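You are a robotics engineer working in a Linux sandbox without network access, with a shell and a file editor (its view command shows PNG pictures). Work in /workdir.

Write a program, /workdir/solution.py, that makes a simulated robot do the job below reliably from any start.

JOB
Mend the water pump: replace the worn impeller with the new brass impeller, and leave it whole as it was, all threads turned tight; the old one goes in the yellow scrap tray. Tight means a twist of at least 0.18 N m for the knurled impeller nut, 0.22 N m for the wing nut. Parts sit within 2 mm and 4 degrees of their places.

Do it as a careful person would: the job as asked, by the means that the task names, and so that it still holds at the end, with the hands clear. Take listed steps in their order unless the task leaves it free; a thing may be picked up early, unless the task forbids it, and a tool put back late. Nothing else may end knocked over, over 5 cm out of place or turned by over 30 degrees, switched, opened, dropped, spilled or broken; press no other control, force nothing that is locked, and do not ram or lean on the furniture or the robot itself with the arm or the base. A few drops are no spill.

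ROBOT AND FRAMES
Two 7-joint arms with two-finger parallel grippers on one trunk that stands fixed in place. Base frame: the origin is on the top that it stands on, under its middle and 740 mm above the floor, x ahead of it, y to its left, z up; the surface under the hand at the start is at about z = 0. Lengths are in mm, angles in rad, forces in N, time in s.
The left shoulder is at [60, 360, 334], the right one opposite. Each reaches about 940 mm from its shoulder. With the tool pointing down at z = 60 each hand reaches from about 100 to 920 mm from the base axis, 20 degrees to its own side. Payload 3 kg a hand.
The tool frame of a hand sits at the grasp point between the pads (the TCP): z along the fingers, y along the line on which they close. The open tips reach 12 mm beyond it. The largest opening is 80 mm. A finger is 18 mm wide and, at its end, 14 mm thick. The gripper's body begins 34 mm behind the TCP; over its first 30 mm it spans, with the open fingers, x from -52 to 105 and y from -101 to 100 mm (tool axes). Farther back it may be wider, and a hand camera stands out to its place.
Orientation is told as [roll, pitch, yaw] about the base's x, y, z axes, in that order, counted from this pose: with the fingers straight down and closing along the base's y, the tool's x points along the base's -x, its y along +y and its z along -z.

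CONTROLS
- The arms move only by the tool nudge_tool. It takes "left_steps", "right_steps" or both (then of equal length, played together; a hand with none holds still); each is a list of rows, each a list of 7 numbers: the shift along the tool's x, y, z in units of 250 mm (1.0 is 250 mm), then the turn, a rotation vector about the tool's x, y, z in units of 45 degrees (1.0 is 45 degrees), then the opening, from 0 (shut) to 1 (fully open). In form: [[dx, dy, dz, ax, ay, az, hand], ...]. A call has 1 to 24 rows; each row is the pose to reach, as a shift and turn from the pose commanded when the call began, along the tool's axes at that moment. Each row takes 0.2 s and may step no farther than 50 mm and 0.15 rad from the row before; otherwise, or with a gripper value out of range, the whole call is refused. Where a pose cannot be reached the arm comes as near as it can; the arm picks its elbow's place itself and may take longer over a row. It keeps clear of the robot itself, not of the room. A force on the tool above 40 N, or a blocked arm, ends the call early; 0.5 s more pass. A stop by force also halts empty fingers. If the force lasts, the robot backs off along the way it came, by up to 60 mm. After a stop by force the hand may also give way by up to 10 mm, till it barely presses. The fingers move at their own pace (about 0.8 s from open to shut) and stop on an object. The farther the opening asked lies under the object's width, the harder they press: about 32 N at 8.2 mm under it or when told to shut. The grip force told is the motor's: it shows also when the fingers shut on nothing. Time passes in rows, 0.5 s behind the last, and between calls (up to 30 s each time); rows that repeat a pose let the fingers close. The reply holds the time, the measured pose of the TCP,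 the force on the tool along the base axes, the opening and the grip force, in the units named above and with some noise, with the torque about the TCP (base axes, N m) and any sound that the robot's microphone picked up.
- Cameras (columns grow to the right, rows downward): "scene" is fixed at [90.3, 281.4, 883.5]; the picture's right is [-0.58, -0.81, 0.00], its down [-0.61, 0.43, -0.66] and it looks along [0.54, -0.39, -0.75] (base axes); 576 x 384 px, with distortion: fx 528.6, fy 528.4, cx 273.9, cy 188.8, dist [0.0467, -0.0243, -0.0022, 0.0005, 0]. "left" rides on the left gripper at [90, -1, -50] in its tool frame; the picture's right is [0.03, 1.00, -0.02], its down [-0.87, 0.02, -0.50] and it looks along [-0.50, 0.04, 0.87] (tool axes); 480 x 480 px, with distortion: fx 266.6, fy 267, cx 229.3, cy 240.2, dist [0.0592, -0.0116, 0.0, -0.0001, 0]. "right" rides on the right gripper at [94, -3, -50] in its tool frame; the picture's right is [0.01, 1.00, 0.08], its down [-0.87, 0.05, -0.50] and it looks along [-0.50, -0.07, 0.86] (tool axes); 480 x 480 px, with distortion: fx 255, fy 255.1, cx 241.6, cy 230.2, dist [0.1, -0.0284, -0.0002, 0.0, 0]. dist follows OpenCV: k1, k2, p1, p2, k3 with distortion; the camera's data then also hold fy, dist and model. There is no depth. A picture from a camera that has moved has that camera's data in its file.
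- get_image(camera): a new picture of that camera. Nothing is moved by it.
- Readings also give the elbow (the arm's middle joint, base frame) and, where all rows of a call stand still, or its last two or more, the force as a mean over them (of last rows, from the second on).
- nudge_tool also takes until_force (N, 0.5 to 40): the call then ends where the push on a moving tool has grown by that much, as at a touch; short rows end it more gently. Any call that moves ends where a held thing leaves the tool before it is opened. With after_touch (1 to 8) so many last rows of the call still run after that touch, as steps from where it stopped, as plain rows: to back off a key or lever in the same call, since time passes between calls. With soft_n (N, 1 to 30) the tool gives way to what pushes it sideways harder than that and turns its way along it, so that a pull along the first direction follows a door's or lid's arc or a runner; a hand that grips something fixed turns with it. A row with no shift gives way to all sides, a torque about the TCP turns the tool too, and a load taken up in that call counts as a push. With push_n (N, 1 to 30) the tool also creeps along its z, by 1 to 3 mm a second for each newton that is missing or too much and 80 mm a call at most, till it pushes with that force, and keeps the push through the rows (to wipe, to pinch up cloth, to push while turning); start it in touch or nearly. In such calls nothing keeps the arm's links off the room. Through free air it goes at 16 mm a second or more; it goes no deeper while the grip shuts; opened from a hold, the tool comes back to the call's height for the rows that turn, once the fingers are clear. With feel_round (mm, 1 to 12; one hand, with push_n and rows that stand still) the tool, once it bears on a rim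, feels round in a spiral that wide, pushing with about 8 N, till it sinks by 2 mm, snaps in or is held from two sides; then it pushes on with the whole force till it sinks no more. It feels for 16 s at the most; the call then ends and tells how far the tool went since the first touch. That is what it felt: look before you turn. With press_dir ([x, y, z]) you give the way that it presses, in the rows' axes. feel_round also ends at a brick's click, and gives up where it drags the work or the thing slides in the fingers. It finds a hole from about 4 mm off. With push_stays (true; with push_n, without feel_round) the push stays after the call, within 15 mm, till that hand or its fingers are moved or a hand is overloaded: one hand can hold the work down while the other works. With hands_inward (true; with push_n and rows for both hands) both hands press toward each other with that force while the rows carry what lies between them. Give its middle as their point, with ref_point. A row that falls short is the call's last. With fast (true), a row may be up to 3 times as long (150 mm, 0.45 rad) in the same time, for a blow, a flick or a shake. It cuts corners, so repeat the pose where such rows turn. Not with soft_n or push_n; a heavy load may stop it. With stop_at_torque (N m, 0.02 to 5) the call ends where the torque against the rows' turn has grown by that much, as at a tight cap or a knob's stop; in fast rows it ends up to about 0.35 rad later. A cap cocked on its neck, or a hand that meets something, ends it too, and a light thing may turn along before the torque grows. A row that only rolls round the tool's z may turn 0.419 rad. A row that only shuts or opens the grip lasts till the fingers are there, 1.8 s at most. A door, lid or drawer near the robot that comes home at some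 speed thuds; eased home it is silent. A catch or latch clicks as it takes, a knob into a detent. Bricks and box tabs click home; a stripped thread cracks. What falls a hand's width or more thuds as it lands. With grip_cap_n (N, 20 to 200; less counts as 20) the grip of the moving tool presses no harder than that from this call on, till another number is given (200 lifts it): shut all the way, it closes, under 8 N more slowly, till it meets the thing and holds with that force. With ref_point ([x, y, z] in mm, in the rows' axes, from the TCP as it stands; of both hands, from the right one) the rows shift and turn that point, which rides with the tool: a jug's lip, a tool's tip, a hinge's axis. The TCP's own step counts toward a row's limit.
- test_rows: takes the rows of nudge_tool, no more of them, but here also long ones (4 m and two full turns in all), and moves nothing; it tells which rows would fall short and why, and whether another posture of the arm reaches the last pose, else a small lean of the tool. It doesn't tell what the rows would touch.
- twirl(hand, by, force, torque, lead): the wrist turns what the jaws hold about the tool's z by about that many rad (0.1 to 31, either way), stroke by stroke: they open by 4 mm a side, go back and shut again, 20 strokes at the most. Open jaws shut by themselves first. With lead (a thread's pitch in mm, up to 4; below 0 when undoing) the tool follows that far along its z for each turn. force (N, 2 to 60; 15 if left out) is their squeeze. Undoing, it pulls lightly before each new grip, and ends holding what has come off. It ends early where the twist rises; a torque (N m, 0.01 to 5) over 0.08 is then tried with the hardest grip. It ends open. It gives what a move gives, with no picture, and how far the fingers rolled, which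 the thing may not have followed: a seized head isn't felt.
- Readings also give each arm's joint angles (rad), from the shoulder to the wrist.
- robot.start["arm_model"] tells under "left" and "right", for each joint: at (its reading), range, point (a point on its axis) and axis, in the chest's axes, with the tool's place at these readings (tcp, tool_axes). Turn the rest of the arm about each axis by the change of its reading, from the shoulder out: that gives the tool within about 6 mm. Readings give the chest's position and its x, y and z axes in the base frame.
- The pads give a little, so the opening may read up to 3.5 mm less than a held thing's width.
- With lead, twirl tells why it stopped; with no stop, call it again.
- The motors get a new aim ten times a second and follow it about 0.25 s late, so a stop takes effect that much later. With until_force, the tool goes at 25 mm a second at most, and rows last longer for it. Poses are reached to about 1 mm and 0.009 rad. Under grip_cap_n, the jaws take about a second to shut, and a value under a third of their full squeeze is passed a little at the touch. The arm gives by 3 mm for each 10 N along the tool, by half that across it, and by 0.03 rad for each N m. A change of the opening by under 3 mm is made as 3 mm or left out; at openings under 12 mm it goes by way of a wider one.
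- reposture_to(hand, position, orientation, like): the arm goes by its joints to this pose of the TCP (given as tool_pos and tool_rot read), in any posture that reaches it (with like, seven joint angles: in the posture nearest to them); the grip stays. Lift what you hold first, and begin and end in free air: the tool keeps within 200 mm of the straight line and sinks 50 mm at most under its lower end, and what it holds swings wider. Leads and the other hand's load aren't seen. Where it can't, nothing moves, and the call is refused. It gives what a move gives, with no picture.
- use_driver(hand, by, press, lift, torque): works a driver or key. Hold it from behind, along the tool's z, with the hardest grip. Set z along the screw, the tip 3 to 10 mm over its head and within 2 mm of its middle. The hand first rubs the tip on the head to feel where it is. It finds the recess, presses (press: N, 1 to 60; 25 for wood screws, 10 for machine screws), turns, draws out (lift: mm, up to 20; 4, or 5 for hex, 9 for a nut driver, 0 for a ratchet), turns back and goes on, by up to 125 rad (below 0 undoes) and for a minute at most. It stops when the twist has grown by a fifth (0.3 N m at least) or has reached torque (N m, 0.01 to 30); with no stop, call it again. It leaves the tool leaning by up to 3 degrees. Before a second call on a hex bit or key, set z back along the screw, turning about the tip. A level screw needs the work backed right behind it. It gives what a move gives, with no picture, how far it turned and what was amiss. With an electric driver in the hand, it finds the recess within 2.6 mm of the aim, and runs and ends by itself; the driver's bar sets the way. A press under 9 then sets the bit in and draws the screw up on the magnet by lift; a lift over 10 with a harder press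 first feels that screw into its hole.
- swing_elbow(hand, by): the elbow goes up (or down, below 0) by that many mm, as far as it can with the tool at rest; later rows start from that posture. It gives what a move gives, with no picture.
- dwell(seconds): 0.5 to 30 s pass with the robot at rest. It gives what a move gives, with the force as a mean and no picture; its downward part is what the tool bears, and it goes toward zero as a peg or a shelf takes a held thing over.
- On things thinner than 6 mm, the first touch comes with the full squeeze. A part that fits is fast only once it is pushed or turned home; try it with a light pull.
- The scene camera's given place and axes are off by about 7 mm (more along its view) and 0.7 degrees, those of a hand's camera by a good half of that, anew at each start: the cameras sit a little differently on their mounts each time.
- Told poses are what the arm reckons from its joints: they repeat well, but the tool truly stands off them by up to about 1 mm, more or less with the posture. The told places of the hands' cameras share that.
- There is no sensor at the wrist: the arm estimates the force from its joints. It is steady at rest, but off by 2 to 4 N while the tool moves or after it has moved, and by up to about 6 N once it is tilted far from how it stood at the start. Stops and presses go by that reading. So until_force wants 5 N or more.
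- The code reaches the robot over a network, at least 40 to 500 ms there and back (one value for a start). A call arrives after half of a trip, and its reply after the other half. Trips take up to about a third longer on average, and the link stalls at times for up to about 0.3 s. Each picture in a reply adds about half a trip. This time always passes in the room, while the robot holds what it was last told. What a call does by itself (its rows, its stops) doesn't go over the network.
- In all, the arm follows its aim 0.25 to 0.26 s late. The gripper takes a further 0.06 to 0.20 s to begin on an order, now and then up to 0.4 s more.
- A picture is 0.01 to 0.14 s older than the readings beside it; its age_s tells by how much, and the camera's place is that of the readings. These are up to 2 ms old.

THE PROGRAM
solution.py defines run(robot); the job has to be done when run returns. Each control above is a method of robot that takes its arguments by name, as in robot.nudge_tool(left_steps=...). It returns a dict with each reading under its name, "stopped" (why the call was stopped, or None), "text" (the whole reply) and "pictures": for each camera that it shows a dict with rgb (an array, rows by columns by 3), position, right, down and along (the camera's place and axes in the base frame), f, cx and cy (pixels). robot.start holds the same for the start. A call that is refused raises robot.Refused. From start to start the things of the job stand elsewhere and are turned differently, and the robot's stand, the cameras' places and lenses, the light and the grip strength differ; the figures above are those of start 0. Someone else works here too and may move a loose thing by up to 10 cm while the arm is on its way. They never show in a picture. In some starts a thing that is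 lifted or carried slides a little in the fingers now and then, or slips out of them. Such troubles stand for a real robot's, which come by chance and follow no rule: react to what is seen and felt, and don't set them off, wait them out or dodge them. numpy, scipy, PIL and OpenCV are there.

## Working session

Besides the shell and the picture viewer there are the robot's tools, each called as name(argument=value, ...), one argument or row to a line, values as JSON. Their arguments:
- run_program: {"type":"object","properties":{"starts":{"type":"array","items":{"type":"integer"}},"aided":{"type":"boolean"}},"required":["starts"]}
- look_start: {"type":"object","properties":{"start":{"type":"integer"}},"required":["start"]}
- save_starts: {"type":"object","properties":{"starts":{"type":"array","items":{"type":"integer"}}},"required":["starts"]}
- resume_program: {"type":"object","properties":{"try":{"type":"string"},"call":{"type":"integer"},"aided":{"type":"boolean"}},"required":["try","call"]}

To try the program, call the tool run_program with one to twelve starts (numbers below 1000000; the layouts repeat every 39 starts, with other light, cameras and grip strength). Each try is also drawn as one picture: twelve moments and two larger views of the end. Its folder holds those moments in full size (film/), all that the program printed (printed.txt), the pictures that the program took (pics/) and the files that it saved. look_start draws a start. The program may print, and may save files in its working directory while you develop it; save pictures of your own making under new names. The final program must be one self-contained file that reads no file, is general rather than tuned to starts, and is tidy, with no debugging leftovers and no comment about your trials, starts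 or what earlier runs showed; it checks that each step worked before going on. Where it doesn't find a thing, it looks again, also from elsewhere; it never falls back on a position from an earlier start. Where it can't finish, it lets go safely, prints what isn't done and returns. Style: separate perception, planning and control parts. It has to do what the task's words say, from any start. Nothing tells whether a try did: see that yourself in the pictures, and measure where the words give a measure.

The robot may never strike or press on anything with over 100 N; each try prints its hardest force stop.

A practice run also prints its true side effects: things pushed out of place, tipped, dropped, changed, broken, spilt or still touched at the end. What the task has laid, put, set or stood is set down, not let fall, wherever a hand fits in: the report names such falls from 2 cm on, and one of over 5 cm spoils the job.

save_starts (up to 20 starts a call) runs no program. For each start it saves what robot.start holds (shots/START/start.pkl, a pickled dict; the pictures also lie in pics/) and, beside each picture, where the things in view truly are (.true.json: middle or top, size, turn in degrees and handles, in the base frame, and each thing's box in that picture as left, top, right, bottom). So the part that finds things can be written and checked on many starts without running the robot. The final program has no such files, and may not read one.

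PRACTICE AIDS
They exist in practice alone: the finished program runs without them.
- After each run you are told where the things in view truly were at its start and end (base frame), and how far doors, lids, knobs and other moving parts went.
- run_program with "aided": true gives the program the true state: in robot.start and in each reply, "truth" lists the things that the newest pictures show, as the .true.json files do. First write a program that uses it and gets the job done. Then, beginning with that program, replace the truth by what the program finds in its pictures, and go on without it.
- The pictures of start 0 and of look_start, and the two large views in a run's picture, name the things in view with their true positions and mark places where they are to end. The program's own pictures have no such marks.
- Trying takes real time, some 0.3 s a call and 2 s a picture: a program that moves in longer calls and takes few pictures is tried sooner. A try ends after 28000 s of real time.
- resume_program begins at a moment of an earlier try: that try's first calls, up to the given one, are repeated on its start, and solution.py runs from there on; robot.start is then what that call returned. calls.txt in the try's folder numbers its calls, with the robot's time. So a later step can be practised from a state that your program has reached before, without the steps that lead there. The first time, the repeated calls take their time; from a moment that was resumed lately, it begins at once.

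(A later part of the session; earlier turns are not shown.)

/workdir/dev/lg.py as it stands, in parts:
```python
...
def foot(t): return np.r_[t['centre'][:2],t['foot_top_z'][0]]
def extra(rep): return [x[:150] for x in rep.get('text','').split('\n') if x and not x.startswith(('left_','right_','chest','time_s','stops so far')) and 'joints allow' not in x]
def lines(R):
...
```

```bash
cd /workdir; cat src/j_nuts.py src/k_job.py; ls runs | tail -30; cd dev; python lg.py '060_start266' stop | grep -v TOUCH | grep -iv 'torque' | cut -c1-330 | tail -60
```

```text
# --------------------------------------------------------------------------------------
# Control: turning the nuts
# --------------------------------------------------------------------------------------

UNDO, DO_UP = 1, -1
TWIST_LIMIT = {UNDO: 1.6, DO_UP: 0.5}


class NutDriver:
    """Turns a nut on the pump with the wrist, stroke by stroke.

    TIGHT is the twist that has to be felt, in N m; it leaves a margin for the readings' noise.
    """
    STROKE = TIGHT = HOVER = None

    def __init__(self, arm, nut, level, height, opening):
        self.arm, self.nut, self.level, self.opening = arm, nut, level, opening
        self.pitch, self.thread = nut.kind.pitch * nut.scale, nut.kind.thread * nut.scale
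        self.middle = arm.reach.middle_yaw(nut.seat)
        self.seated = upright_pose(nut.seat + height * UP, self.middle)

    def stroke_ends(self, way):
        return self.middle - way * self.STROKE / 2, self.middle + way * self.STROKE / 2

    def engage(self, rise, yaw):
        """Bring the fingers down round the nut, which stands by rise over its seat."""
        self.arm.opening = self.opening
        self.arm.travel(changed(self.seated, rise + self.HOVER, yaw=yaw), self.level)
        self.arm.settle(changed(self.seated, rise, yaw=yaw))

    def spin(self, way, turns):
        """Turn the nut; True if the fingers are left on it, ready to tighten it."""
        raise NotImplementedError

    def tighten(self):
        """Wind the nut home and let go of it; return the twist that it took."""
        raise NotImplementedError

    def let_go(self):
        """Open the fingers; return the clockwise twist that they were giving."""
        return self.arm.unload_twist(self.opening)

    def unscrew(self):
        self.spin(UNDO, max(self.thread - self.nut.rise, 0) / self.pitch + 1)
        self.let_go()

    def screw_down(self):
        """Turn the nut down its thread; return the twist that it took at the end."""
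        ready = self.spin(DO_UP, max(self.nut.rise, 0) / self.pitch + 0.7)
        return self.tighten() if ready else 0.0


class WingNutDriver(NutDriver):
    """Turns a wing nut with the half open fingers as a fork, half a turn at each stroke."""
    STROKE, TIGHT, HOVER = PI + 0.4, 0.4, 18
    PLAY = 0.73     # of the wings in the fork, to each side

    def __init__(self, arm, nut, level):
        super().__init__(arm, nut, level, nut.height + 4.5, 20 * nut.scale)
        self.seated = changed(arm.reach.leaned(changed(self.seated, rise=20)), rise=-20)

    def spin(self, way, turns):
        arm, nut = self.arm, self.nut
        first, last = self.stroke_ends(way)
        rise, highest = nut.rise, max(nut.rise, self.thread + 0.5)
        self.engage(rise, first + way * ((way * (nut.yaw - first) + 0.35) % PI - 0.35))
        for left in reversed(range(math.ceil(2 * turns) + 1)):
            if way == UNDO and not left:
                last = arm.reach.bearing(nut.seat) + self.PLAY  # leaves the wings easy to take
            share = max(0, abs(last - arm.aim[5]) - 0.4) / (2 * PI)
            rise = np.clip(rise + way * share * self.pitch, 0, highest)
            swing = 0.06 if way == DO_UP and rise <= 0.3 else 0.4
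            if not arm.go(changed(self.seated, rise, yaw=last), swing=swing, stop_at_torque=TWIST_LIMIT[way]):
                return True
            eased, over = last - way * 0.14, rise + 12 + 35 * np.linalg.norm(self.seated[3:5])
            way_back = [changed(self.seated, height, yaw=yaw)
                        for height, yaw in ((rise, eased), (over, eased), (over, first), (rise, first))]
            anew = arm.elbow_astray
            if not arm.go(*way_back[:2 if anew or not left else 4], until_force=BUMP):
                break
            if anew and left:
                self.engage(rise, first)
        return False

    def tighten(self):
        arm = self.arm
        for _ in range(15):
            height = min(arm.aim[2], self.seated[2] + 1)
            arm.go(changed(self.seated, z=height, yaw=arm.aim[5] - 0.035))
            if arm.twist > self.TIGHT + 0.27:
                return self.let_go()
        self.let_go()
        return 0.0

    def let_go(self):
        return self.arm.unload_twist(self.opening + 12)


class KnurledNutDriver(NutDriver):
    """Turns the knurled nut with a fresh grip at each stroke, till it has twice held firm."""
    STROKE, TIGHT, HOVER = 4.5, 0.24, 22

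    def __init__(self, arm, nut, level):
        super().__init__(arm, nut, level, nut.kind.tips * nut.scale + TIP_LENGTH, nut.width + 10)

    def spin(self, way, turns):
        arm, nut = self.arm, self.nut
        first, last = self.stroke_ends(way)
        rise, highest = nut.rise, max(nut.rise, self.thread)
        share = self.STROKE / (2 * PI)
        self.engage(rise, first)
        for left in reversed(range(math.ceil(turns / share))):
            rise = np.clip(rise + way * share * self.pitch, 0, highest)
            arm.grip(SHUT)
            if arm.width < 0.8 * nut.width:
                raise Setback(f"the fingers missed the {nut.name}")
            if not arm.go(changed(self.seated, rise, yaw=last), stop_at_torque=TWIST_LIMIT[way]):
                break
            self.let_go()
            if left and arm.elbow_astray:
                self.engage(rise, first)
            elif left:
                arm.insist(changed(self.seated, rise, yaw=first))
        return True

    def tighten(self):
        arm, twists = self.arm, [0.0]
        for more in (0.15, 0.2, 0.33, 0.1, 0.2, 0.15, 0.25):
            arm.grip(SHUT)
            arm.go(changed(arm.aim, yaw=arm.aim[5] - more), swing=0.05)
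            twist = self.let_go()
            if min(twist, max(twists)) >= self.TIGHT:
                return twist
            twists.append(twist)
            if arm.aim[5] < self.middle - self.STROKE / 2:
                arm.insist(changed(arm.aim, yaw=arm.aim[5] + PI / 2))
        return 0.0


# --------------------------------------------------------------------------------------
# Control: the job
# --------------------------------------------------------------------------------------

def pursue(step, recover, tries):
    """Repeat a step till it gives a result; after a setback, get clear first."""
    trouble = None
    for _ in range(tries):
        try:
            if trouble:
                recover()
            trouble = None
            result = step()
            if result:
                return result
        except Setback as setback:
            trouble = setback
            print(f"Trying again, as {setback}.")
    raise GiveUp(trouble or "it did not come right")


class Repair:
    """The steps of the job. Each looks first, and gives True only if it sees nothing left to do."""

    def __init__(self, arm, plan):
        self.arm, self.plan = arm, plan
        self.hand = Hand(arm, plan)
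        self.seeker = Seeker(self.hand)

    def driver(self, nut):
        return (WingNutDriver if nut.kind is WING_NUT else KnurledNutDriver)(self.arm, nut, self.plan.level)

    def transfer(self, part, goal_for, put, arrived):
        """True if a part is seen at its goal; else take it and put it there."""
        hand = self.hand
        hand.target = None
        if not hand.held:
            self.seeker.find(part, goal_for)
            if arrived(part) and not part.fallen:
                return True
            if part.on_pump and part.kind.thread:
                self.driver(part).unscrew()
                self.seeker.find(part, goal_for)
            grasp = self.plan.grasp(part, goal_for(part))
            if grasp is None:
                hand.bring_out(part)
                return False
            hand.take(part, grasp)
        put(goal_for(part))
        return False

    def park(self, part):
        if part.on_pump and not self.hand.held:
            self.seeker.see_spot(self.plan.parking(part).position)
        return self.transfer(part, self.plan.parking, self.hand.set_down, self.plan.parked)

    def scrap(self, part):
        def put_in_tray(_):
            self.seeker.see_tray()
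            self.hand.set_down(self.plan.scrapping(part))

        return self.transfer(part, self.plan.scrapping, put_in_tray, self.plan.scrapped)

    def fit(self, part):
        return self.transfer(part, self.plan.seating, self.hand.put_on, self.plan.pump.bears)

    def screw_on(self, nut):
        if not self.fit(nut):
            return False
        driver = self.driver(nut)
        if nut.rise < 1.2 and nut.twist >= driver.TIGHT:
            print(f"The {nut.name} is tight at {nut.twist:.2f} N m.")
            return True
        nut.twist = driver.screw_down()
        return False

    def steps(self):
        """The job in its order: what each step is called, its method, and its part."""
        *wing_nuts, cover, nut, worn, spare = self.plan.parts
        return [*[("take off", self.park, part) for part in (*wing_nuts, cover, nut)],
                ("scrap", self.scrap, worn),
                ("fit", self.fit, spare),
                ("screw on", self.screw_on, nut),
                ("fit", self.fit, cover),
                *[("screw on", self.screw_on, part) for part in wing_nuts],
                ("check on", self.scrap, worn)]

    def run(self):
        steps = self.steps()
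        try:
            while steps:
                _, method, part = steps[0]
                pursue(partial(method, part), self.hand.recover, tries=20)
                steps.pop(0)
            print("The pump is mended.")
        except Exception as reason:     # whatever went wrong, the hand must still let go safely
            left = ", ".join(f"{verb} the {part.name}" for verb, _, part in steps)
            print(f"Giving up, as {reason}. Not done: {left}.")
        try:
            pursue(self.hand.withdraw, self.hand.recover, tries=3)
        except GiveUp as reason:
            print(f"The hand may not be clear, as {reason}.")


def run(robot):
    survey = Survey(robot)
    try:
        plan = pursue(survey.map_out, survey.recover, tries=len(Survey.SHIFTS))
    except GiveUp as reason:
        print(f"Giving up, as {reason}. Not done: the whole job.")
    else:
        Repair(survey.arm, plan).run()
057_start261
057_start262
058_start278
058_start279
058_start280
058_start281
058_start282
058_start283
058_start284
058_start285
058_start286
058_start287
058_start288
058_start289
059_start255
059_start257
059_start272
059_start278
059_start279
059_start281
059_start285
059_start289
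060_start253
060_start255
060_start266
060_start272
060_start278
060_start279
060_start281
060_start289
1484 t3542 look_round/reach_to/travel [ 451.2 -233.4  275.3] 0.002 0.000 1.071 F[-1. -2. -0.] Mz-0.15 w79.8 g0  hardest press of base, trunk or arm so far: 46 N
1485 t3545 cross/swing_to/reposture [ 452.2 -259.1  275.6] 0.003 -0.002 -1.031 F[-2. -1. -1.] Mz0.02 w79.8 g0  hardest press of base, trunk or arm so far: 46 N
1486 t3547 look_round/reach_to/travel [ 451.9 -258.9  254.5] 0.003 -0.002 -1.030 F[-0. -1. -0.] Mz0.13 w79.8 g0  hardest press of base, trunk or arm so far: 46 N
1488 t3553 pursue/recover/grip [ 451.9 -258.9  254.5] 0.003 -0.002 -1.030 F[-0. -1. -0.] Mz0.13 w79.8 g0  hardest press of base, trunk or arm so far: 46 N
1489 t3554 pursue/recover [ 451.9 -258.9  254.5] 0.003 -0.002 -1.030 F[-0. -1. -0.] Mz0.12 w79.8 g0  hardest press of base, trunk or arm so far: 46 N
1490 t3556 look_round/reach_to/travel [ 451.9 -259.1  275.9] 0.003 -0.002 -1.030 F[-0. -1. -1.] Mz-0.16 w79.8 g0  hardest press of base, trunk or arm so far: 46 N
1491 t3562 cross/swing_to/reposture [ 429.  -246.3  275.4] -0.004 0.002 -3.112 F[-1. -1. -0.] Mz-0.05 w79.8 g0  hardest press of base, trunk or arm so far: 46 N
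1492 t3564 look_round/reach_to/travel [ 428.4 -246.8  253. ] -0.004 0.002 -3.114 F[-2. -2.  0.] Mz0.06 w79.8 g0  hardest press of base, trunk or arm so far: 46 N
1494 t3566 look_round/reach_to/travel [ 428.9 -246.6  275.7] -0.004 0.003 -3.114 F[-0. -1. -1.] Mz-0.12 w79.8 g0  hardest press of base, trunk or arm so far: 46 N
1495 t3570 cross/swing_to/reposture [ 451.3 -233.2  275.6] 0.004 0.002 1.077 F[-1. -1. -1.] Mz0.03 w79.8 g0  hardest press of base, trunk or arm so far: 46 N
1496 t3572 look_round/reach_to/travel [ 451.4 -233.4  253.3] 0.004 0.002 1.079 F[-1. -1. -1.] Mz0.12 w79.8 g0  hardest press of base, trunk or arm so far: 46 N
1498 t3573 look_round/reach_to/travel [ 451.2 -233.4  275.4] 0.004 0.000 1.079 F[-2. -1. -1.] Mz0.01 w79.8 g0  hardest press of base, trunk or arm so far: 46 N
1499 t3577 cross/swing_to/reposture [ 452.  -259.2  275.8] 0.003 -0.002 -1.023 F[-1. -1. -0.] Mz0.02 w79.8 g0  hardest press of base, trunk or arm so far: 46 N
1500 t3579 look_round/reach_to/travel [ 451.7 -259.3  252.9] 0.003 -0.002 -1.023 F[-2. -1.  0.] Mz0.16 w79.8 g0  hardest press of base, trunk or arm so far: 46 N
1502 t3585 pursue/recover/grip [ 451.6 -259.3  253.1] 0.003 -0.002 -1.023 F[-2. -1.  0.] Mz0.15 w79.8 g0  hardest press of base, trunk or arm so far: 46 N
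1503 t3586 pursue/recover [ 451.6 -259.3  253.1] 0.003 -0.002 -1.023 F[-2. -1.  0.] Mz0.15 w79.8 g0  hardest press of base, trunk or arm so far: 46 N
1504 t3588 look_round/reach_to/travel [ 451.4 -259.3  275.7] 0.003 -0.002 -1.023 F[-2. -2. -1.] Mz-0.15 w79.8 g0  hardest press of base, trunk or arm so far: 46 N
1505 t3595 cross/swing_to/reposture [ 429.8 -246.8  275.5] -0.003 0.002 -3.114 F[-1. -2. -2.] Mz0.02 w79.8 g0  hardest press of base, trunk or arm so far: 46 N
1506 t3596 look_round/reach_to/travel [ 428.9 -247.2  252.7] -0.003 0.002 -3.114 F[ 0. -2. -0.] Mz0.16 w79.8 g0  hardest press of base, trunk or arm so far: 46 N
1508 t3598 look_round/reach_to/travel [ 428.8 -247.4  275.7] -0.003 0.003 -3.114 F[-0. -1. -1.] Mz-0.19 w79.8 g0  hardest press of base, trunk or arm so far: 46 N
1509 t3602 cross/swing_to/reposture [ 451.2 -233.2  275.8] 0.002 0.002 1.075 F[-1. -1. -2.] Mz0.01 w79.8 g0  hardest press of base, trunk or arm so far: 46 N
1510 t3604 look_round/reach_to/travel [ 451.8 -233.3  252.6] 0.002 0.002 1.075 F[-1. -1.  0.] Mz0.14 w79.8 g0  hardest press of base, trunk or arm so far: 46 N
1512 t3606 look_round/reach_to/travel [ 451.5 -233.6  275.8] 0.002 0.002 1.075 F[-2. -2. -0.] Mz-0.17 w79.8 g0  hardest press of base, trunk or arm so far: 46 N
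1513 t3609 cross/swing_to/reposture [ 451.9 -259.5  276. ] 0.002 -0.001 -1.030 F[-0. -2. -1.] Mz0.01 w79.8 g0  hardest press of base, trunk or arm so far: 46 N
1514 t3611 look_round/reach_to/travel [ 452.1 -259.5  252.6] 0.002 -0.002 -1.028 F[-2. -1.  0.] Mz0.3 w79.8 g0  hardest press of base, trunk or arm so far: 46 N
1516 t3617 pursue/recover/grip [ 452.  -259.5  252.8] 0.002 -0.002 -1.028 F[-2. -0.  0.] Mz0.3 w79.8 g0  hardest press of base, trunk or arm so far: 46 N
1517 t3618 pursue/recover [ 452.  -259.5  252.8] 0.002 -0.002 -1.028 F[-2. -1.  0.] Mz0.3 w79.8 g0  hardest press of base, trunk or arm so far: 46 N
1518 t3620 look_round/reach_to/travel [ 451.6 -259.4  276.1] 0.002 -0.002 -1.028 F[-1. -1. -2.] Mz-0.11 w79.8 g0  hardest press of base, trunk or arm so far: 46 N
1519 t3627 cross/swing_to/reposture [ 429.1 -246.6  275.4] 0.002 0.002 -3.108 F[-1. -2. -1.] Mz-0.11 w79.8 g0  hardest press of base, trunk or arm so far: 46 N
1520 t3628 look_round/reach_to/travel [ 429.2 -246.6  253.5] 0.002 0.002 -3.108 F[-1. -1.  0.] Mz0.17 w79.8 g0  hardest press of base, trunk or arm so far: 46 N
1522 t3630 look_round/reach_to/travel [ 429.3 -246.6  276.1] 0.000 0.003 -3.108 F[-1.  1. -2.] Mz-0.13 w79.8 g0  hardest press of base, trunk or arm so far: 46 N
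1523 t3634 cross/swing_to/reposture [ 450.9 -233.3  275.5] 0.002 0.000 1.075 F[-1. -2. -1.] Mz-0.07 w79.8 g0  hardest press of base, trunk or arm so far: 46 N
1524 t3636 look_round/reach_to/travel [ 451.4 -233.1  253.9] 0.002 0.000 1.077 F[-1. -2. -0.] Mz0.17 w79.8 g0  hardest press of base, trunk or arm so far: 46 N
1526 t3638 look_round/reach_to/travel [ 451.2 -233.   275.7] 0.002 -0.002 1.077 F[-1. -1. -1.] Mz-0.07 w79.8 g0  hardest press of base, trunk or arm so far: 46 N
1527 t3641 cross/swing_to/reposture [ 452.  -259.   275.9] 0.003 -0.002 -1.026 F[-1. -1. -1.] Mz0.09 w79.8 g0  hardest press of base, trunk or arm so far: 46 N
1528 t3643 look_round/reach_to/travel [ 451.9 -259.1  253.7] 0.002 -0.002 -1.024 F[-0. -2. -1.] Mz0.19 w79.8 g0  hardest press of base, trunk or arm so far: 46 N
1530 t3649 pursue/recover/grip [ 451.9 -259.1  253.9] 0.003 -0.002 -1.024 F[-0. -2. -1.] Mz0.19 w79.8 g0  hardest press of base, trunk or arm so far: 46 N
1531 t3650 pursue/recover [ 451.9 -259.1  253.9] 0.003 -0.002 -1.024 F[-0. -2. -1.] Mz0.2 w79.8 g0  hardest press of base, trunk or arm so far: 46 N
1532 t3652 look_round/reach_to/travel [ 451.7 -259.2  275.5] 0.003 -0.002 -1.022 F[-1. -1. -2.] Mz-0.13 w79.8 g0  hardest press of base, trunk or arm so far: 46 N
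1533 t3658 cross/swing_to/reposture [ 429.3 -246.2  275.4] -0.003 0.002 -3.114 F[-1. -2. -1.] Mz-0.05 w79.8 g0  hardest press of base, trunk or arm so far: 46 N
1534 t3660 look_round/reach_to/travel [ 428.5 -246.7  253.5] -0.002 -0.002 -3.106 F[-0. -1.  0.] Mz0.31 w79.8 g0  hardest press of base, trunk or arm so far: 46 N
1536 t3662 look_round/reach_to/travel [ 428.6 -246.8  275.3] -0.003 0.000 -3.106 F[-1. -2. -2.] Mz-0.08 w79.8 g0  hardest press of base, trunk or arm so far: 46 N
1537 t3666 cross/swing_to/reposture [ 451.1 -233.3  275.4] 0.002 0.000 1.074 F[-1. -2. -1.] Mz-0.02 w79.8 g0  hardest press of base, trunk or arm so far: 46 N
1538 t3667 look_round/reach_to/travel [ 451.5 -233.2  253.8] 0.002 0.000 1.074 F[-2. -1. -0.] Mz0.17 w79.8 g0  hardest press of base, trunk or arm so far: 46 N
1540 t3669 look_round/reach_to/travel [ 451.4 -233.4  275.4] 0.002 0.000 1.074 F[-1. -0. -1.] Mz-0.03 w79.8 g0  hardest press of base, trunk or arm so far: 46 N
1541 t3673 cross/swing_to/reposture [ 452.  -259.1  275.9] 0.003 -0.002 -1.028 F[-1. -1. -1.] Mz0.05 w79.8 g0  hardest press of base, trunk or arm so far: 46 N
1542 t3674 look_round/reach_to/travel [ 451.6 -258.9  254.1] 0.003 -0.001 -1.026 F[-2. -1. -1.] Mz0.38 w79.8 g0  hardest press of base, trunk or arm so far: 46 N
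1544 t3681 pursue/recover/grip [ 451.6 -258.9  254. ] 0.003 -0.001 -1.025 F[-2. -1. -1.] Mz0.38 w79.8 g0  hardest press of base, trunk or arm so far: 46 N
1545 t3682 pursue/recover [ 451.6 -258.9  254. ] 0.003 -0.001 -1.026 F[-2. -1. -1.] Mz0.38 w79.8 g0  hardest press of base, trunk or arm so far: 46 N
1546 t3683 look_round/reach_to/travel [ 451.4 -259.1  276. ] 0.003 -0.001 -1.025 F[-2. -2. -1.] Mz0.04 w79.8 g0  hardest press of base, trunk or arm so far: 46 N
1547 t3690 cross/swing_to/reposture [ 429.4 -246.2  275.4] -0.004 0.004 -3.109 F[-0. -0. -1.] Mz0.04 w79.8 g0  hardest press of base, trunk or arm so far: 46 N
1548 t3692 look_round/reach_to/travel [ 429.  -246.7  253.4] -0.002 0.002 -3.110 F[-1. -1.  0.] Mz0.31 w79.8 g0  hardest press of base, trunk or arm so far: 46 N
1550 t3693 look_round/reach_to/travel [ 428.9 -246.8  276.3] -0.004 0.004 -3.110 F[-1. -1. -1.] Mz-0.12 w79.8 g0  hardest press of base, trunk or arm so far: 46 N
1551 t3697 cross/swing_to/reposture [ 451.4 -232.8  275.5] 0.003 0.002 1.075 F[-1. -2. -1.] Mz-0.07 w79.8 g0  hardest press of base, trunk or arm so far: 46 N
1552 t3699 look_round/reach_to/travel [ 451.3 -233.1  253.8] 0.003 0.002 1.077 F[-1. -1. -1.] Mz0.15 w79.8 g0  hardest press of base, trunk or arm so far: 46 N
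1554 t3701 look_round/reach_to/travel [ 451.1 -233.   275.7] 0.003 0.002 1.077 F[-1. -3. -1.] Mz-0.05 w79.8 g0  hardest press of base, trunk or arm so far: 46 N
1555 t3705 cross/swing_to/reposture [ 451.9 -259.1  275.8] 0.004 0.000 -1.028 F[-1. -1. -0.] Mz0.0 w79.8 g0  hardest press of base, trunk or arm so far: 46 N
1556 t3706 look_round/reach_to/travel [ 452.  -258.8  253.2] 0.004 0.000 -1.028 F[-1. -1. -1.] Mz0.26 w79.8 g0  hardest press of base, trunk or arm so far: 46 N
1558 t3713 recover/grip [ 452.  -258.8  253.4] 0.004 0.000 -1.028 F[-1. -1. -1.] Mz0.26 w79.8 g0  hardest press of base, trunk or arm so far: 46 N
1559 t3714 recover [ 452.  -258.8  253.4] 0.004 0.000 -1.028 F[-1. -1. -1.] Mz0.26 w79.8 g0  hardest press of base, trunk or arm so far: 46 N
```

```bash
cd /workdir/dev; sed -i "s/'time_s','stops so far')/'time_s','stops so far','hardest press')/" lg.py; python lg.py '060_start266' stop,print | grep -iv 'torque' | cut -c1-360 | awk '!/PRINT/ || !s[$3 $4 $5 $6 $7 $8 $9 $10 $11]++ ' | head -70
```

```text
110 t263 park/set_down/lower [ 403.1 -308.7    5.3] 0.005 -0.002 0.522 F[-1. -1.  0.] Mz0.17 w15.4 g36 HELD [-0.3  0.6  3.3] tilt 0 stopped in row 5 (right hand): TOUCH
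203 t489 park/set_down/lower [ 404.1 -388.2    5.7] 0.007 0.005 0.785 F[ 0.  0. -1.] Mz-0.02 w15.4 g36 HELD [-0.8  0.9  3.7] tilt 0 stopped in row 5 (right hand): TOUCH
210 t503 cross/swing_to/reposture [ 461.1 -276.3  310.5] -0.028 0.077 1.599 F[-7. -3.  1.] Mz-0.22 w80.0 g0  stopped (right hand): the force on the tool passed its limit at 85 N (the readings are from after the stop)
211 PRINT Trying again, as the arm met something.
214 t510 cross/swing_to/reposture [ 459.9 -283.2  307.3] -0.029 0.077 1.555 F[-1. -1. -1.] Mz-0.04 w80.0 g0  stopped (right hand): the force on the tool passed its limit at 159 N (the readings are from after the stop)
218 t517 cross/swing_to/reposture [ 453.2 -328.6  303.2] -0.031 0.058 1.267 F[-2. -0.  0.] Mz0.07 w80.0 g0  stopped (right hand): the force on the tool passed its limit at 54 N (the readings are from after the stop)
222 t524 cross/swing_to/reposture [ 454.8 -321.3  305.1] -0.044 0.049 1.307 F[-2. -0.  0.] Mz0.12 w80.0 g0  stopped (right hand): the force on the tool passed its limit at 82 N (the readings are from after the stop)
226 t530 cross/swing_to/reposture [ 453.3 -325.1  302. ] -0.023 0.052 1.290 F[-0. -1. -0.] Mz0.16 w80.0 g0  stopped (right hand): the force on the tool passed its limit at 75 N (the readings are from after the stop)
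230 t537 cross/swing_to/reposture [ 451.8 -345.   303.1] -0.030 0.053 1.145 F[-1. -0. -1.] Mz0.15 w80.0 g0  stopped (right hand): the force on the tool passed its limit at 90 N (the readings are from after the stop)
263 t604 park/set_down/lower [283.7 333.   31.4] -0.004 0.000 -2.747 F[-2. -1. -4.] Mz0.18 w47.0 g36 HELD [-1.6 -0.6 16.4] tilt 0 stopped in row 6 (right hand): TOUCH
355 t843 bring_out/put_aside/lower [ 444.2 -348.3    4.3] 0.000 -0.023 1.571 F[-1. -1.  1.] Mz0.16 w23.8 g35 HELD [ 2.6  0.2 -2.8] tilt 0 stopped in row 11 (right hand): TOUCH
420 t992 put_in_tray/set_down/lower [ 257.5 -222.9   23.4] 0.000 0.312 0.782 F[-2. -2.  3.] Mz0.11 w23.5 g35 HELD [-4.   0.3 13.8] tilt 0 stopped in row 6 (right hand): TOUCH
474 PRINT Trying again, as the hand cannot get at the first wing nut.
493 t1165 reach_to/travel/cross [ 399.5 -351.5  272.2] -0.009 0.611 0.674 F[-2. -0. -1.] Mz0.07 w36.5 g0  the right wrist leant on something, up to 46 N | stopped in row 6 (right hand): the arm was blocked (hand on something outside)
546 t1296 reach_to/travel/cross [ 398.7 -349.6  272.5] -0.016 0.625 0.675 F[-1. -0. -1.] Mz0.08 w36.5 g0  the right wrist leant on something, up to 47 N | stopped in row 6 (right hand): the arm was blocked (hand on something outside)
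660 PRINT FAIL the hand cannot get at the first wing nut
679 t1618 pursue/grip [ 355.  -272.7  243. ] -0.030 -0.026 1.307 F[-1. -1.  0.] Mz0.08 w20.3 g0 HELD [  5.3   6.4 240.9] tilt 3 heard: thud
733 t1745 park/set_down/lower [ 383.9 -278.3    5.4] -0.005 0.002 1.047 F[-2. -2.  1.] Mz-0.02 w14.5 g36 HELD [-0.3  0.1  3.4] tilt 0 stopped in row 5 (right hand): TOUCH
753 t1781 pursue/grip [ 443.3 -351.2  141.7] 0.031 -0.075 -0.262 F[-2. -1. -0.] Mz-0.01 w28.7 g0 HELD [-63.5 111.8 147.4] tilt 89 heard: thud
789 t1873 cross/swing_to/reposture [ 457.  -452.4  244.6] 0.000 0.004 0.622 F[-1.  1. -1.] Mz0.12 w80.0 g0  stopped (right hand): the force on the tool passed its limit at 60 N (the readings are from after the stop)
823 t1963 cross/swing_to/reposture [ 454.2 -451.9  245.3] -0.003 -0.004 0.679 F[-1. -0. -1.] Mz-0.03 w80.0 g0  stopped (right hand): the force on the tool passed its limit at 44 N (the readings are from after the stop)
1197 t2891 cross/swing_to/reposture [480.8  -5.2 304.9] 0.140 0.262 0.363 F[-1. -1. -2.] Mz0.24 w33.3 g0  the right wrist leant on something, up to 7 N | stopped (right hand): the force on the tool passed its limit at 91 N (the readings are from after the stop)
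1198 t2892 cross/swing_to/reposture [481.3  -4.1 305.6] 0.140 0.262 0.366 F[-1. -1. -1.] Mz0.18 w33.3 g0  the right wrist leant on something, up to 22 N | stopped (right hand): the arm was blocked
1202 t2898 cross/swing_to/reposture [480.3 -14.  307.6] 0.159 0.250 0.431 F[-1. -1. -1.] Mz-0.02 w80.0 g0  the right wrist leant on something, up to 37 N | stopped (right hand): the arm was blocked (hand on something outside)
1203 t2899 cross/swing_to/reposture [481.   -9.7 307.4] 0.150 0.255 0.405 F[-1. -2. -1.] Mz0.06 w80.0 g0  the right wrist leant on something, up to 49 N | stopped (right hand): the arm was blocked
1204 t2900 pursue/recover/grip [481.   -9.7 307.4] 0.150 0.255 0.405 F[-1. -2. -1.] Mz0.06 w80.0 g0  the right wrist leant on something, up to 10 N
1205 t2901 pursue/recover [481.   -9.7 307.4] 0.150 0.255 0.405 F[-1. -2. -1.] Mz0.05 w80.0 g0  the right wrist leant on something, up to 10 N
1206 t2903 cross/swing_to/reposture [481.4 -12.7 308.5] 0.157 0.246 0.422 F[-0. -1. -1.] Mz0.01 w80.0 g0  the right wrist leant on something, up to 16 N | stopped (right hand): the arm was blocked
1207 t2904 cross/swing_to/reposture [480.7 -11.2 308.5] 0.157 0.249 0.417 F[-1. -2. -1.] Mz-0.04 w80.0 g0  the right wrist leant on something, up to 23 N | stopped (right hand): the arm was blocked
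1210 t2908 cross/swing_to/reposture [480.4 -20.6 309.7] 0.168 0.237 0.475 F[-1. -1. -1.] Mz0.05 w80.0 g0  the right wrist leant on something, up to 18 N | stopped (right hand): the arm was blocked (hand on something outside)
1211 t2910 cross/swing_to/reposture [480.6 -11.7 309.1] 0.161 0.246 0.421 F[ 0. -2. -1.] Mz0.02 w80.0 g0  the right wrist leant on something, up to 12 N
1214 t2914 cross/swing_to/reposture [481.  -21.9 309.9] 0.169 0.234 0.473 F[-0. -2. -1.] Mz0.16 w80.0 g0  the right wrist leant on something, up to 22 N | stopped (right hand): the arm was blocked
1215 t2915 cross/swing_to/reposture [480.7 -18.3 309.8] 0.169 0.237 0.461 F[-1. -2. -1.] Mz0.13 w80.0 g0  the right wrist leant on something, up to 33 N | stopped (right hand): the arm was blocked
1216 t2916 pursue/recover/grip [480.8 -18.4 310.1] 0.169 0.237 0.461 F[-1. -2. -1.] Mz0.14 w80.0 g0  the right wrist leant on something, up to 4 N
1217 t2917 pursue/recover [480.9 -18.4 310.2] 0.169 0.236 0.461 F[-1. -2. -1.] Mz0.13 w80.0 g0  the right wrist leant on something, up to 5 N
1218 t2919 cross/swing_to/reposture [480.8 -26.6 311.4] 0.178 0.225 0.508 F[-2. -0. -1.] Mz0.16 w80.0 g0  the right wrist leant on something, up to 18 N | stopped (right hand): the arm was blocked (hand on something outside)
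1219 t2920 cross/swing_to/reposture [481.4 -18.5 309.3] 0.169 0.232 0.463 F[ 0. -2. -1.] Mz0.12 w80.0 g0  the right wrist leant on something, up to 9 N
1222 t2924 cross/swing_to/reposture [480.7 -23.1 310.9] 0.175 0.229 0.488 F[ 0. -1. -1.] Mz0.19 w80.0 g0  the right wrist leant on something, up to 12 N | stopped (right hand): the arm was blocked
1223 t2925 cross/swing_to/reposture [480.4 -18.4 309.5] 0.164 0.239 0.461 F[ 0. -2. -0.] Mz0.22 w80.0 g0  the right wrist leant on something, up to 15 N
1226 t2929 cross/swing_to/reposture [480.9 -26.9 311.2] 0.178 0.225 0.511 F[-1. -1. -1.] Mz0.13 w80.0 g0  the right wrist leant on something, up to 17 N | stopped (right hand): the arm was blocked
1227 t2931 cross/swing_to/reposture [480.5 -25.8 311.4] 0.178 0.225 0.506 F[-1. -2. -1.] Mz0.13 w80.0 g0  the right wrist leant on something, up to 39 N | stopped (right hand): the arm was blocked
1228 t2932 pursue/recover/grip [480.5 -25.8 311.3] 0.178 0.225 0.506 F[-1. -2. -1.] Mz0.12 w80.0 g0  the right wrist leant on something, up to 4 N
1229 t2933 pursue/recover [480.5 -25.8 311.3] 0.178 0.225 0.506 F[-1. -2. -0.] Mz0.13 w80.0 g0  the right wrist leant on something, up to 4 N
1230 t2935 cross/swing_to/reposture [480.6 -33.2 311.8] 0.185 0.217 0.546 F[-0. -1. -2.] Mz0.14 w80.0 g0  the right wrist leant on something, up to 14 N | stopped (right hand): the arm was blocked (hand on something outside)
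1231 t2936 cross/swing_to/reposture [480.6 -31.9 312.2] 0.185 0.216 0.543 F[ 0. -1. -2.] Mz0.15 w80.0 g0  the right wrist leant on something, up to 36 N | stopped (right hand): the arm was blocked
1232 t2937 pursue/recover/grip [480.6 -31.9 312.2] 0.185 0.216 0.543 F[ 0. -1. -2.] Mz0.16 w80.0 g0  the right wrist leant on something, up to 8 N
1233 t2938 pursue/recover [480.6 -31.9 312.2] 0.185 0.216 0.543 F[ 0. -1. -2.] Mz0.16 w80.0 g0  the right wrist leant on something, up to 7 N
1234 t2940 cross/swing_to/reposture [480.5 -37.3 312.7] 0.192 0.208 0.573 F[-1. -1. -1.] Mz0.02 w80.0 g0  the right wrist leant on something, up to 25 N | stopped (right hand): the arm was blocked
1235 t2942 cross/swing_to/reposture [468.6 -31.6 312.3] 0.183 0.216 0.543 F[-0. -2. -2.] Mz0.16 w80.0 g0  the right wrist leant on something, up to 34 N | stopped (right hand): the arm was blocked
1235 PRINT FAIL the arm met something
1251 t2969 pursue/grip [ 384.  -279.5  203.6] 0.051 0.021 1.438 F[-0. -0. -2.] Mz-0.1 w21.2 g0 HELD [ -3.5  -8.4 201.4] tilt 0 heard: thud
1302 t3093 park/set_down/lower [ 383.9 -278.2    4.8] -0.005 -0.003 1.056 F[-1. -1. -2.] Mz0.12 w15.4 g36 HELD [-1.1  0.5  2.8] tilt 0 stopped in row 5 (right hand): TOUCH
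1354 t3217 park/bring_out/lower [ 438.1 -271.7    4.1] 0.000 -0.026 1.058 F[-1. -1. -0.] Mz0.26 w47.6 g0  stopped in row 23 (right hand): TOUCH
1359 t3232 reach_to/travel/cross [ 434.9 -346.7  279.4] 0.108 0.394 -0.546 F[-0. -2. -0.] Mz0.2 w35.7 g36 HELD [-2.2  0.7  3.9] tilt 66 the right wrist leant on something, up to 54 N | stopped in row 6 (right hand): the arm was blocked (hand on something outside)
1360 t3233 pursue/recover/grip [ 434.8 -346.5  279.4] 0.107 0.393 -0.544 F[-0. -2. -0.] Mz0.2 w35.7 g36 HELD [-1.6  0.1  4.1] tilt 66 the right wrist leant on something, up to 6 N
1366 t3253 recover/put_aside/lower [ 433.7 -288.     4.5] -0.002 -0.023 1.045 F[-0. -2. -1.] Mz-0.04 w35.7 g36 HELD [-3.1  0.4  4.6] tilt 90 stopped in row 13 (right hand): TOUCH
1400 t3344 park/bring_out/lower [ 434.4 -287.9    4.1] -0.002 -0.025 1.054 F[-1. -2. -1.] Mz0.06 w46.7 g0  stopped in row 22 (right hand): TOUCH
1404 t3356 bring_out/put_aside/lower [ 437.5 -286.1   12.2] 0.000 0.093 1.053 F[ 5.  2. 10.] Mz0.14 w14.5 g36 HELD [-6.1  0.4  4.7] tilt 66 stopped in row 13 (right hand): TOUCH
1557 PRINT FAIL the hand cannot get at the second wing nut
```

```bash
cd /workdir; cat src/d_scene.py
```

```text
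# --------------------------------------------------------------------------------------
# Perception: the pump, the bench and the loose things
# --------------------------------------------------------------------------------------

# Scores of an outline's fit: worth a closer look, enough where a part is expected, enough elsewhere.
GLIMPSED, SEEN, FOUND = 0.2, 0.29, 0.4
CHANCE_FIT = 0.09   # what the edges of other things close by may add to a score


@dataclass
class Pump:
    """The pump's foot on the bench. Its studs lie along its x, its outlet toward its -y."""
    position: np.ndarray
    yaw: float
    scale: float

    def at(self, x, y, z):
        return self.position + yawed(self.yaw) @ (x, y, z) * self.scale

    def part(self, name, kind, x=0.0):
        seat = self.at(x, 0, kind.seat)
        return Part(name, kind, self.scale, seat, seat, yawed(self.yaw))

    def parts(self):
        """Its parts on their seats, in the order in which they come off."""
        return [self.part("first wing nut", WING_NUT, -STUD_OFFSET),
                self.part("second wing nut", WING_NUT, STUD_OFFSET),
                self.part("cover", COVER),
                self.part("knurled nut", KNURLED_NUT),
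                self.part("worn impeller", IMPELLER)]

    def cover_outline(self, outline):
        return placed(outline, self.at(0, 0, COVER.seat), yawed(self.yaw), self.scale)

    def body(self):
        return np.array([self.at(*(radius * heading(k * PI / 6) + z * UP)) for k in range(12)
                         for radius, z in ((48, 10), (60, 112), (60, 148), (24, PUMP_TOP))])

    def bears(self, part):
        """Whether a part sits on its seat or, if it is a nut, on its thread."""
        square = part.kind.thread > 0 or abs(wrap(part.yaw - self.yaw, part.kind.period)) < 0.055
        return square and part.on_pump and part.rise < (part.kind.thread + 2) * part.scale


@dataclass(eq=False)
class Part:
    """A part, with the place of its foot in the whole pump and its pose as last known."""
    name: str
    kind: Kind
    scale: float
    seat: np.ndarray
    position: np.ndarray
    axes: np.ndarray
    twist: float = 0.0
    lost: bool = False      # it may lie anywhere and in any way
    fallen: bool = False    # it was not set down where it lies

    @property
    def height(self):
        return self.kind.height * self.scale

    @property
    def width(self):
        return self.kind.width * self.scale

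    @property
    def yaw(self):
        return yaw_of(self.axes[:, 0])

    @property
    def tilt(self):
        return math.acos(np.clip(self.axes[2, 2], -1, 1))

    @property
    def toppled(self):
        return self.tilt * self.kind.radius > 4

    @property
    def middle(self):
        return self.position + self.axes[:, 2] * self.height / 2

    def posed(self, middle, axes):
        return replace(self, position=middle - axes[:, 2] * self.height / 2, axes=axes)

    @property
    def rise(self):
        return self.position[2] - self.seat[2]

    @property
    def on_pump(self):
        return apart(self.position, self.seat) < 4 and self.rise > -4 and not self.toppled

    def outline(self):
        return placed(self.kind.outline, self.position, self.axes, self.scale)


@dataclass
class Tray:
    position: np.ndarray
    yaw: float
    side: float

    def holds(self, points):
        local = (points - self.position) @ yawed(self.yaw)
        return np.abs(local[..., :2]).max(-1) < self.side / 2


def tealness(view, points):
    tone = nearest(blurred(view.tone, 1.2), view.project(points))
    return tone[..., 1] - tone[..., 0]


def pump_candidates(views, count):
    """Places where the pictures show an upright teal body of the pump's size, best first."""
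    places = grid((300, 0, 0), 750, 10)
    feet = places.reshape(-1, 3)
    body = [45 * heading(k * PI / 6) + z * UP for k in range(12) for z in (125, 150)]
    body += [(-35, y, z) for y in (-30, 0, 30) for z in (50, 90)]
    beside = [(0, y, z) for y in (-85, 85) for z in (50, 100, 150)]
    beside += [r * heading(a) + z * UP for a in (-1, -0.35, 0.35, 1) for r, z in ((90, 160), (-90, 20))]
    votes = np.zeros(len(feet))
    for view in views:
        away = (feet - view.position) * [1, 1, 0] / (apart(feet, view.position)[:, None] + 1e-6)
        frames = np.stack([away, np.cross(UP, away), 0 * away + UP], 1)
        levels = []
        for pattern, rank in ((body, 6), (beside, 8)):
            points = feet[:, None] + np.array(pattern) @ frames
            shown = view.shows(points)
            level = np.sort(np.where(shown, tealness(view, points), np.inf), 1)[:, rank]
            levels.append(np.where(shown.mean(1) > 0.7, level, np.nan))
        votes += np.clip(np.nan_to_num(levels[0] - levels[1]), -0.05, 0.35)
    votes = blurred(votes.reshape(places.shape[:2]), 1).ravel()
    return feet[peaks(votes, feet, 120, count)]


def stud_outline(rises=(0.5, 0.5)):
    """Wing nut hubs and stud ends, in the cover's frame."""
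    end = ring(2.85, STUD_TOP - COVER.seat, 10, (TOP, WALL))
    return np.concatenate([
        placed(outline, (x, 0, z), np.eye(3)) for x, rise in zip((-STUD_OFFSET, STUD_OFFSET), rises)
        for outline, z in ((end, 0), (WING_HUB, WING_NUT.seat - COVER.seat + rise))])


def stud_yaw(views, pump):
    outline = np.concatenate([stud_outline(), COVER_EARS])
    yaws = np.arange(0, PI, 0.02)
    outlines = [placed(outline, 0, yawed(yaw), pump.scale) for yaw in yaws]
    return yaws[edge_scores(views, outlines, pump.at(0, 0, COVER.seat)[None], 2).argmax()]


def sight_pump(view, spot):
    """The pump near a spot, roughly, from one picture; None if it is not there."""
    best = (-1, None)
    for scale in np.arange(0.92, 1.22, 0.04):
        feet = grid(spot + COVER.seat * scale * UP, 75, 3).reshape(-1, 3)
        scores = edge_scores([view], [placed(COVER_RINGS, 0, np.eye(3), scale)], feet, 4)
        best = max(best, (scores.max(), (*feet[scores.argmax(), :2], 0, scale)))
    *position, scale = fit_edges([view], lambda v: Pump(v[:3], 0, v[3]).cover_outline(COVER_RINGS),
                                 best[1], (5, 5, 6, 0.05), (6, 5, 4, 3, 2))
    pump = Pump(np.array(position), 0, scale)
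    pump.yaw = stud_yaw([view], pump)
    return pump if match([view], pump.cover_outline(COVER_RINGS)) > 0.2 else None


def measure_pump(views, pump, mount):
    """Fit the pump and the camera's mounting error to pictures from all round it.

    The values fitted are the mount (6), the pump's place (3), yaw and scale, and the wing nuts' rises.
    """
    def build(values):
        for view in views:
            view.correct(values[:6])
        studs = [stud_outline(values[11:])] if len(values) > 11 else []
        return Pump(values[6:9], *values[9:11]).cover_outline(np.concatenate([COVER_RINGS, *studs]))

    def misses(values):
        middle = build(values)[:, 0].mean(0)
        pixels = np.ravel([view.project(middle) for view in views])
        return np.r_[pixels - sightings, (values - guess) / spread]

    guess = np.array([*mount, *pump.position, pump.yaw, pump.scale])
    spread = [5, 5, 9, 0.01, 0.01, 0.01, 12, 12, 12, 0.03, 0.05]
    rings = build(guess)
    places = grid(rings[:, 0].mean(0), 33, 1.5).reshape(-1, 3)
    rings[:, 0] -= places.mean(0)
    sightings = np.ravel([view.project(places[edge_scores([view], [rings], places, 3).argmax()])
                          for view in views])
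    values = least_squares(misses, guess, x_scale=spread, loss="cauchy", f_scale=3).x
    values = fit_edges(views, build, values, spread, (6, 5, 4, 3, 2))
    values[9] = stud_yaw(views, Pump(values[6:9], *values[9:11]))
    values = fit_edges(views, build, [*values, 0.5, 0.5], spread + [2, 2], (4, 3, 3, 2, 2, 1.5, 1.5))
    if match(views, build(values)) < 0.45:
        raise Setback("the pictures of the pump do not agree")
    either_way = [Pump(values[6:9], values[9] + half, values[10]) for half in (0, PI)]
    return max(either_way, key=lambda way: outlet_shown(views, way)), values[:6]


def outlet_shown(views, pump):
    """How teal the pictures are where the outlet pipe should be."""
    pipe = np.array([pump.at(-18, -y, 128) for y in range(70, 110, 5)])
    return np.median(np.concatenate([tealness(view, pipe)[view.shows(pipe)] for view in views]))


def morphed(mask, operation, cells):
    disc = cv2.getStructuringElement(cv2.MORPH_ELLIPSE, (int(cells) | 1,) * 2)
    return cv2.morphologyEx(mask.astype(np.uint8), operation, disc)


class Bench:
    """Map of the bench: bare wood is where its grain agrees between the pictures."""
    CELL = 2.5

    def __init__(self, views, pump):
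        self.z = pump.position[2]
        self.places = grid(pump.position, 600, self.CELL)
        body = [pump.at(*(80 * heading(k * PI / 6) + z * UP)) for k in range(12) for z in (0, 165)]
        tones, shown = [], []
        for view in views:
            pixels = view.project(self.places)
            tones.append(sampled(blurred(view.tone, 0.7), pixels))
            shown.append(nearest((view.valid > 0) & ~view.covered_by(np.array(body)), pixels))
        tones, shown = np.array(tones), np.array(shown)
        self.wood = self.commonest(tones[shown & (apart(self.places, pump.position) < 190)])
        shade = (tones - self.wood).mean(-1)
        tint = np.linalg.norm(tones - self.wood - shade[..., None], axis=-1)
        wooden = shown & (np.abs(shade) < 0.4) & (tint < 0.14)
        self.top = (self.agreement(shade, wooden) > 0.45) & wooden.any(0)
        pale = (shown & (tones[..., 2] > self.wood[2] + 0.3)).sum(0) > 0.5 * shown.sum(0)
        self.leaflet = self.leaflet_discs(pale, pump)
        self.add_top(apart(self.places, pump.position) < 115 * pump.scale)

    @staticmethod
    def commonest(tones):
        tones = tones[::len(tones) // 600 + 1]
        alike = np.linalg.norm(tones[:, None] - tones, axis=2) < 0.2
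        return tones[alike[alike.sum(1).argmax()]].mean(0)

    @staticmethod
    def agreement(shades, masks):
        """Correlation of the wood's grain between the pictures, cell by cell."""
        grains = []
        masks = [morphed(mask, cv2.MORPH_ERODE, 3) for mask in masks]
        for shade, mask in zip(shades, masks):
            grain = (shade - blurred(shade * mask, 3) / (blurred(mask, 3) + 1e-3)) * mask
            grains.append(grain / np.sqrt(blurred(grain ** 2, 4) / (blurred(mask, 4) + 1e-3) + 1e-5))
        power = sum(grain ** 2 for grain in grains)
        others = np.maximum(np.sum(masks, 0, dtype=int) - 1, 0)
        return blurred(sum(grains) ** 2 - power, 5) / (blurred(power * others, 5) + 0.5)

    def add_top(self, cells):
        """Count the cells under a known thing as part of the top."""
        top = morphed(self.top | cells, cv2.MORPH_CLOSE, 25 / self.CELL)
        labels = cv2.connectedComponents(morphed(top, cv2.MORPH_OPEN, 30 / self.CELL))[1]
        self.top = labels == labels[len(labels) // 2, len(labels) // 2]

    def under(self, point):
        return np.array([*point[:2], self.z])

    def read(self, cells, points):
        return nearest(cells, (points - self.places[0, 0])[..., :2] / self.CELL)

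    def room(self, points):
        """Distance from the points to where the known top ends."""
        depths = cv2.distanceTransform(self.top.astype(np.uint8), cv2.DIST_L2, 5)
        return self.read(depths, points) * self.CELL

    def depth(self, points, way):
        """How far the known top goes on from the points in a direction."""
        steps = np.arange(0, 400, 10)
        return (self.read(self.top, points[:, None] + steps[:, None] * way) * steps).max(1)

    def round_about(self, centre, reach):
        """Places near a centre that are on the known top or may belong to it."""
        places = grid(self.under(centre), reach, 4).reshape(-1, 3)
        return places[(self.read(blurred(self.top, 20), places) > 0.15) | (apart(places, centre) < 80)]

    def leaflet_discs(self, pale, pump):
        """Upright cylinders (x, y, radius, top) for the pale sheet that leans behind the outlet."""
        points = pump.position + grid((0, -450, 0), 380, 10)[::-1] @ yawed(pump.yaw).T
        sheet = morphed(self.read(morphed(pale, cv2.MORPH_OPEN, 3), points), cv2.MORPH_DILATE, 3)
        _, labels, sizes, _ = cv2.connectedComponentsWithStats(morphed(sheet, cv2.MORPH_CLOSE, 15))
        sheet = (labels > 0) & (sizes[labels, cv2.CC_STAT_AREA] > 200)
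        heights = np.minimum(30 * np.cumsum(sheet, 0), 300)
        near = sheet & (apart(points, pump.position) < 450)
        return np.c_[points[near][:, :2], np.zeros(near.sum()), self.z + heights[near]]


def find_tray(views, bench, centre, reach):
    """The yellow square on the bench, within reach of a centre, or None."""
    floor = grid(bench.under(centre) + 10 * UP, reach, 5)
    total, count = np.zeros((2, *floor.shape[:2]))
    for view in views:
        tone, shown = sampled(view.tone, view.project(floor)) - bench.wood, view.shows(floor)
        total += np.clip(tone[..., :2].min(2) - tone[..., 2], 0, 0.6) * shown
        count += shown
    yellow = (blurred(total, 7) / (blurred(count, 7) + 0.15 * len(views))).ravel()
    rims = floor.reshape(-1, 3) + (TRAY_RIM - 10) * UP
    found = [(*fit_tray(views, rims[k]), yellow[k]) for k in peaks(yellow, rims, 150, 2)]
    score, tray, _ = max(found, key=lambda entry: entry[0] * entry[2])
    return tray if score > 0.6 else None


def fit_tray(views, centre):
    """Score and pose of a tray whose rim lies round a point near the centre."""
    square = repeated(4, line((0.5, -0.38, 0), (0.5, 0.38, 0), 8))

    def build(values):
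        return placed(square, (*values[:2], centre[2]), yawed(values[2]), values[3])

    def refined(guess):
        x, y, yaw, side = values = fit_edges(views, build, guess, (4, 4, 0.1, 8), (5, 3, 2))
        score = match(views, build(values)) * coverage(views, build(values), 0.55 * len(views))
        return score, Tray(np.array([x, y, centre[2] - TRAY_RIM]), yaw, side)

    places = grid(centre, 48, 4).reshape(-1, 3)
    shapes = [(yaw, side) for yaw in np.arange(0, PI / 2, 0.06) for side in range(135, 170, 5)]
    scores = edge_scores(views, [placed(square, 0, yawed(yaw), side) for yaw, side in shapes], places, 4)
    guesses = [(*places[k, :2], *shapes[scores[:, k].argmax()]) for k in peaks(scores.max(0), places, 8, 4)]
    return best_first(map(refined, guesses))[0]


def match(views, outline):
    """How well a placed outline lies on the pictures' edges."""
    centre = outline[:, 0].mean(0)
    return edge_scores(views, [placed(outline, -centre, np.eye(3))], centre[None])[0, 0]


def coverage(views, outline, wanted):
    """How fully an outline lies in as many pictures as wanted, up to 1; a scrap of it fits anywhere."""
    return min(1, sum(view.shows(outline[:, 0]).mean() for view in views) / wanted)


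def spun(axes, period, radius, step):
    """The axes turned about the upright through a period, in steps that move a rim by step."""
    count = max(1, round(period * radius / (1.2 * step)))
    return [yawed(period * (k - count // 2) / count) @ axes for k in range(count)]


def all_stances(part, step):
    kind, stances = part.kind, []
    for tilt, spin in ((0, 0), *kind.lying):
        axes = yawed(part.yaw) @ turn([tilt, 0, 0]) @ yawed(spin)
        stances += spun(axes, 2 * PI if tilt % PI else kind.period, kind.radius, step)
    return stances


def search_part(views, part, stances, grounds, step, count):
    """The likeliest poses of a part among the given axes and the places that it may rest on."""
    middles = grounds + UP * part.height / 2
    scores = edge_scores(views, [part.posed(0, axes).outline() for axes in stances], middles, step)
    return [part.posed(middles[k], stances[scores[:, k].argmax()])
            for k in peaks(scores.max(0), middles, 1.2 * step, count)]


def refine_part(views, part, spread):
    """Score and pose of a part, fitted within the spread of its x, y, z, tilt and spin."""
    def moved(values):
        return part.posed(values[:3], part.axes @ turn(values[3:]))

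    *shift, tilt, spin = spread
    spread = np.array([*shift, tilt, tilt, spin * bool(part.kind.period)]) + 1e-5
    fitted = moved(fit_edges(views, lambda values: moved(values).outline(), [*part.middle, 0, 0, 0],
                             spread, (4, 3, 2, 2, 1.5)))
    return match(views, fitted.outline()), fitted


def best_first(sightings):
    return sorted(sightings, key=lambda sighting: -sighting[0])


def locate_part(views, part, stances, grounds, step, spread, count):
    guesses = search_part(views, part, stances, grounds, step, count)
    return best_first(refine_part(views, guess, spread) for guess in guesses)[0]


def locate_on_seat(views, part):
    """A part that sits on its studs or shaft, at any height."""
    kind = part.kind
    feet = part.seat + np.arange(-1, (kind.entry - kind.seat) * part.scale, 1.0)[:, None] * UP
    stances = spun(yawed(part.yaw), kind.period, kind.radius, 1.0)
    return locate_part(views, part, stances, feet, 1.0, (0.5, 0.5, 2, 0, 0.1), 2)


def locate_standing(views, part, centre, tray):
    """A part that stands on the bench or in the tray, near a place on the bench."""
    kind = part.kind
    feet = grid(centre, 14, kind.search_step).reshape(-1, 3)
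    feet[tray.holds(feet), 2] += TRAY_FLOOR
    stances = spun(yawed(part.yaw), kind.period, kind.radius, kind.search_step)
    return locate_part(views, part, stances, feet, kind.search_step, (3, 3, 0.3, 0, 0.1), 5)


def locate_lying(views, part, centre, heights):
    """A part that lies in any way near a place, at about one of the heights over it."""
    step = max(3, part.kind.search_step)
    grounds = np.concatenate([grid(centre + z * UP, 12, step).reshape(-1, 3) for z in heights])
    stances = all_stances(part, step)
    score, seen = locate_part(views, part, stances, grounds, step, (3, 3, 3, 0.2, 0.1), 3 * len(heights))
    return score * coverage(views, seen.outline(), 1.6), seen


def locate_in_hand(view, part):
    """A held part, which may have slid down between the pads."""
    feet = part.position - np.arange(-3, 14, 0.6)[:, None] * UP
    stances = spun(part.axes, 1.1 if part.kind is WING_NUT else 0, part.kind.radius, 0.6)
    spin = 0 if part.kind is IMPELLER else 0.1
    return locate_part([view], part, stances, feet, 0.6, (1, 0.5, 2, 0, spin), 3)


def likely_places(views, part, places, count):
    """Those of the places where the pictures show a large part's rings or a small part's clutter."""
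    middles = places + UP * part.height / 2
    shown = np.array([view.shows(middles) for view in views])
    if part.kind.rings is None:
        scores = np.where(shown, [view.clutter(middles) for view in views], np.inf).min(0)
    else:
        scores = edge_scores(views, [placed(part.kind.rings, 0, np.eye(3), part.scale)], places, 5)[0]
    return places[peaks(np.where(shown.sum(0) > 1, scores, -np.inf), places, 20, count)]


def guess_lying(views, part, places, heights):
    """Scores and poses of a part at the likeliest of the places."""
    count = 10 if part.kind.thread else 3
    return [locate_lying(views, part, place, heights) for place in likely_places(views, part, places, count)]


def find_spare(views, pump, bench, tray):
    """The new impeller on the bench, or None."""
    spare = pump.part("brass impeller", IMPELLER)
    places = likely_places(views, spare, bench.round_about(pump.position, 500), 6)
    score, spare = best_first(locate_standing(views, spare, place, tray) for place in places)[0]
    return spare if score >= FOUND else None
```

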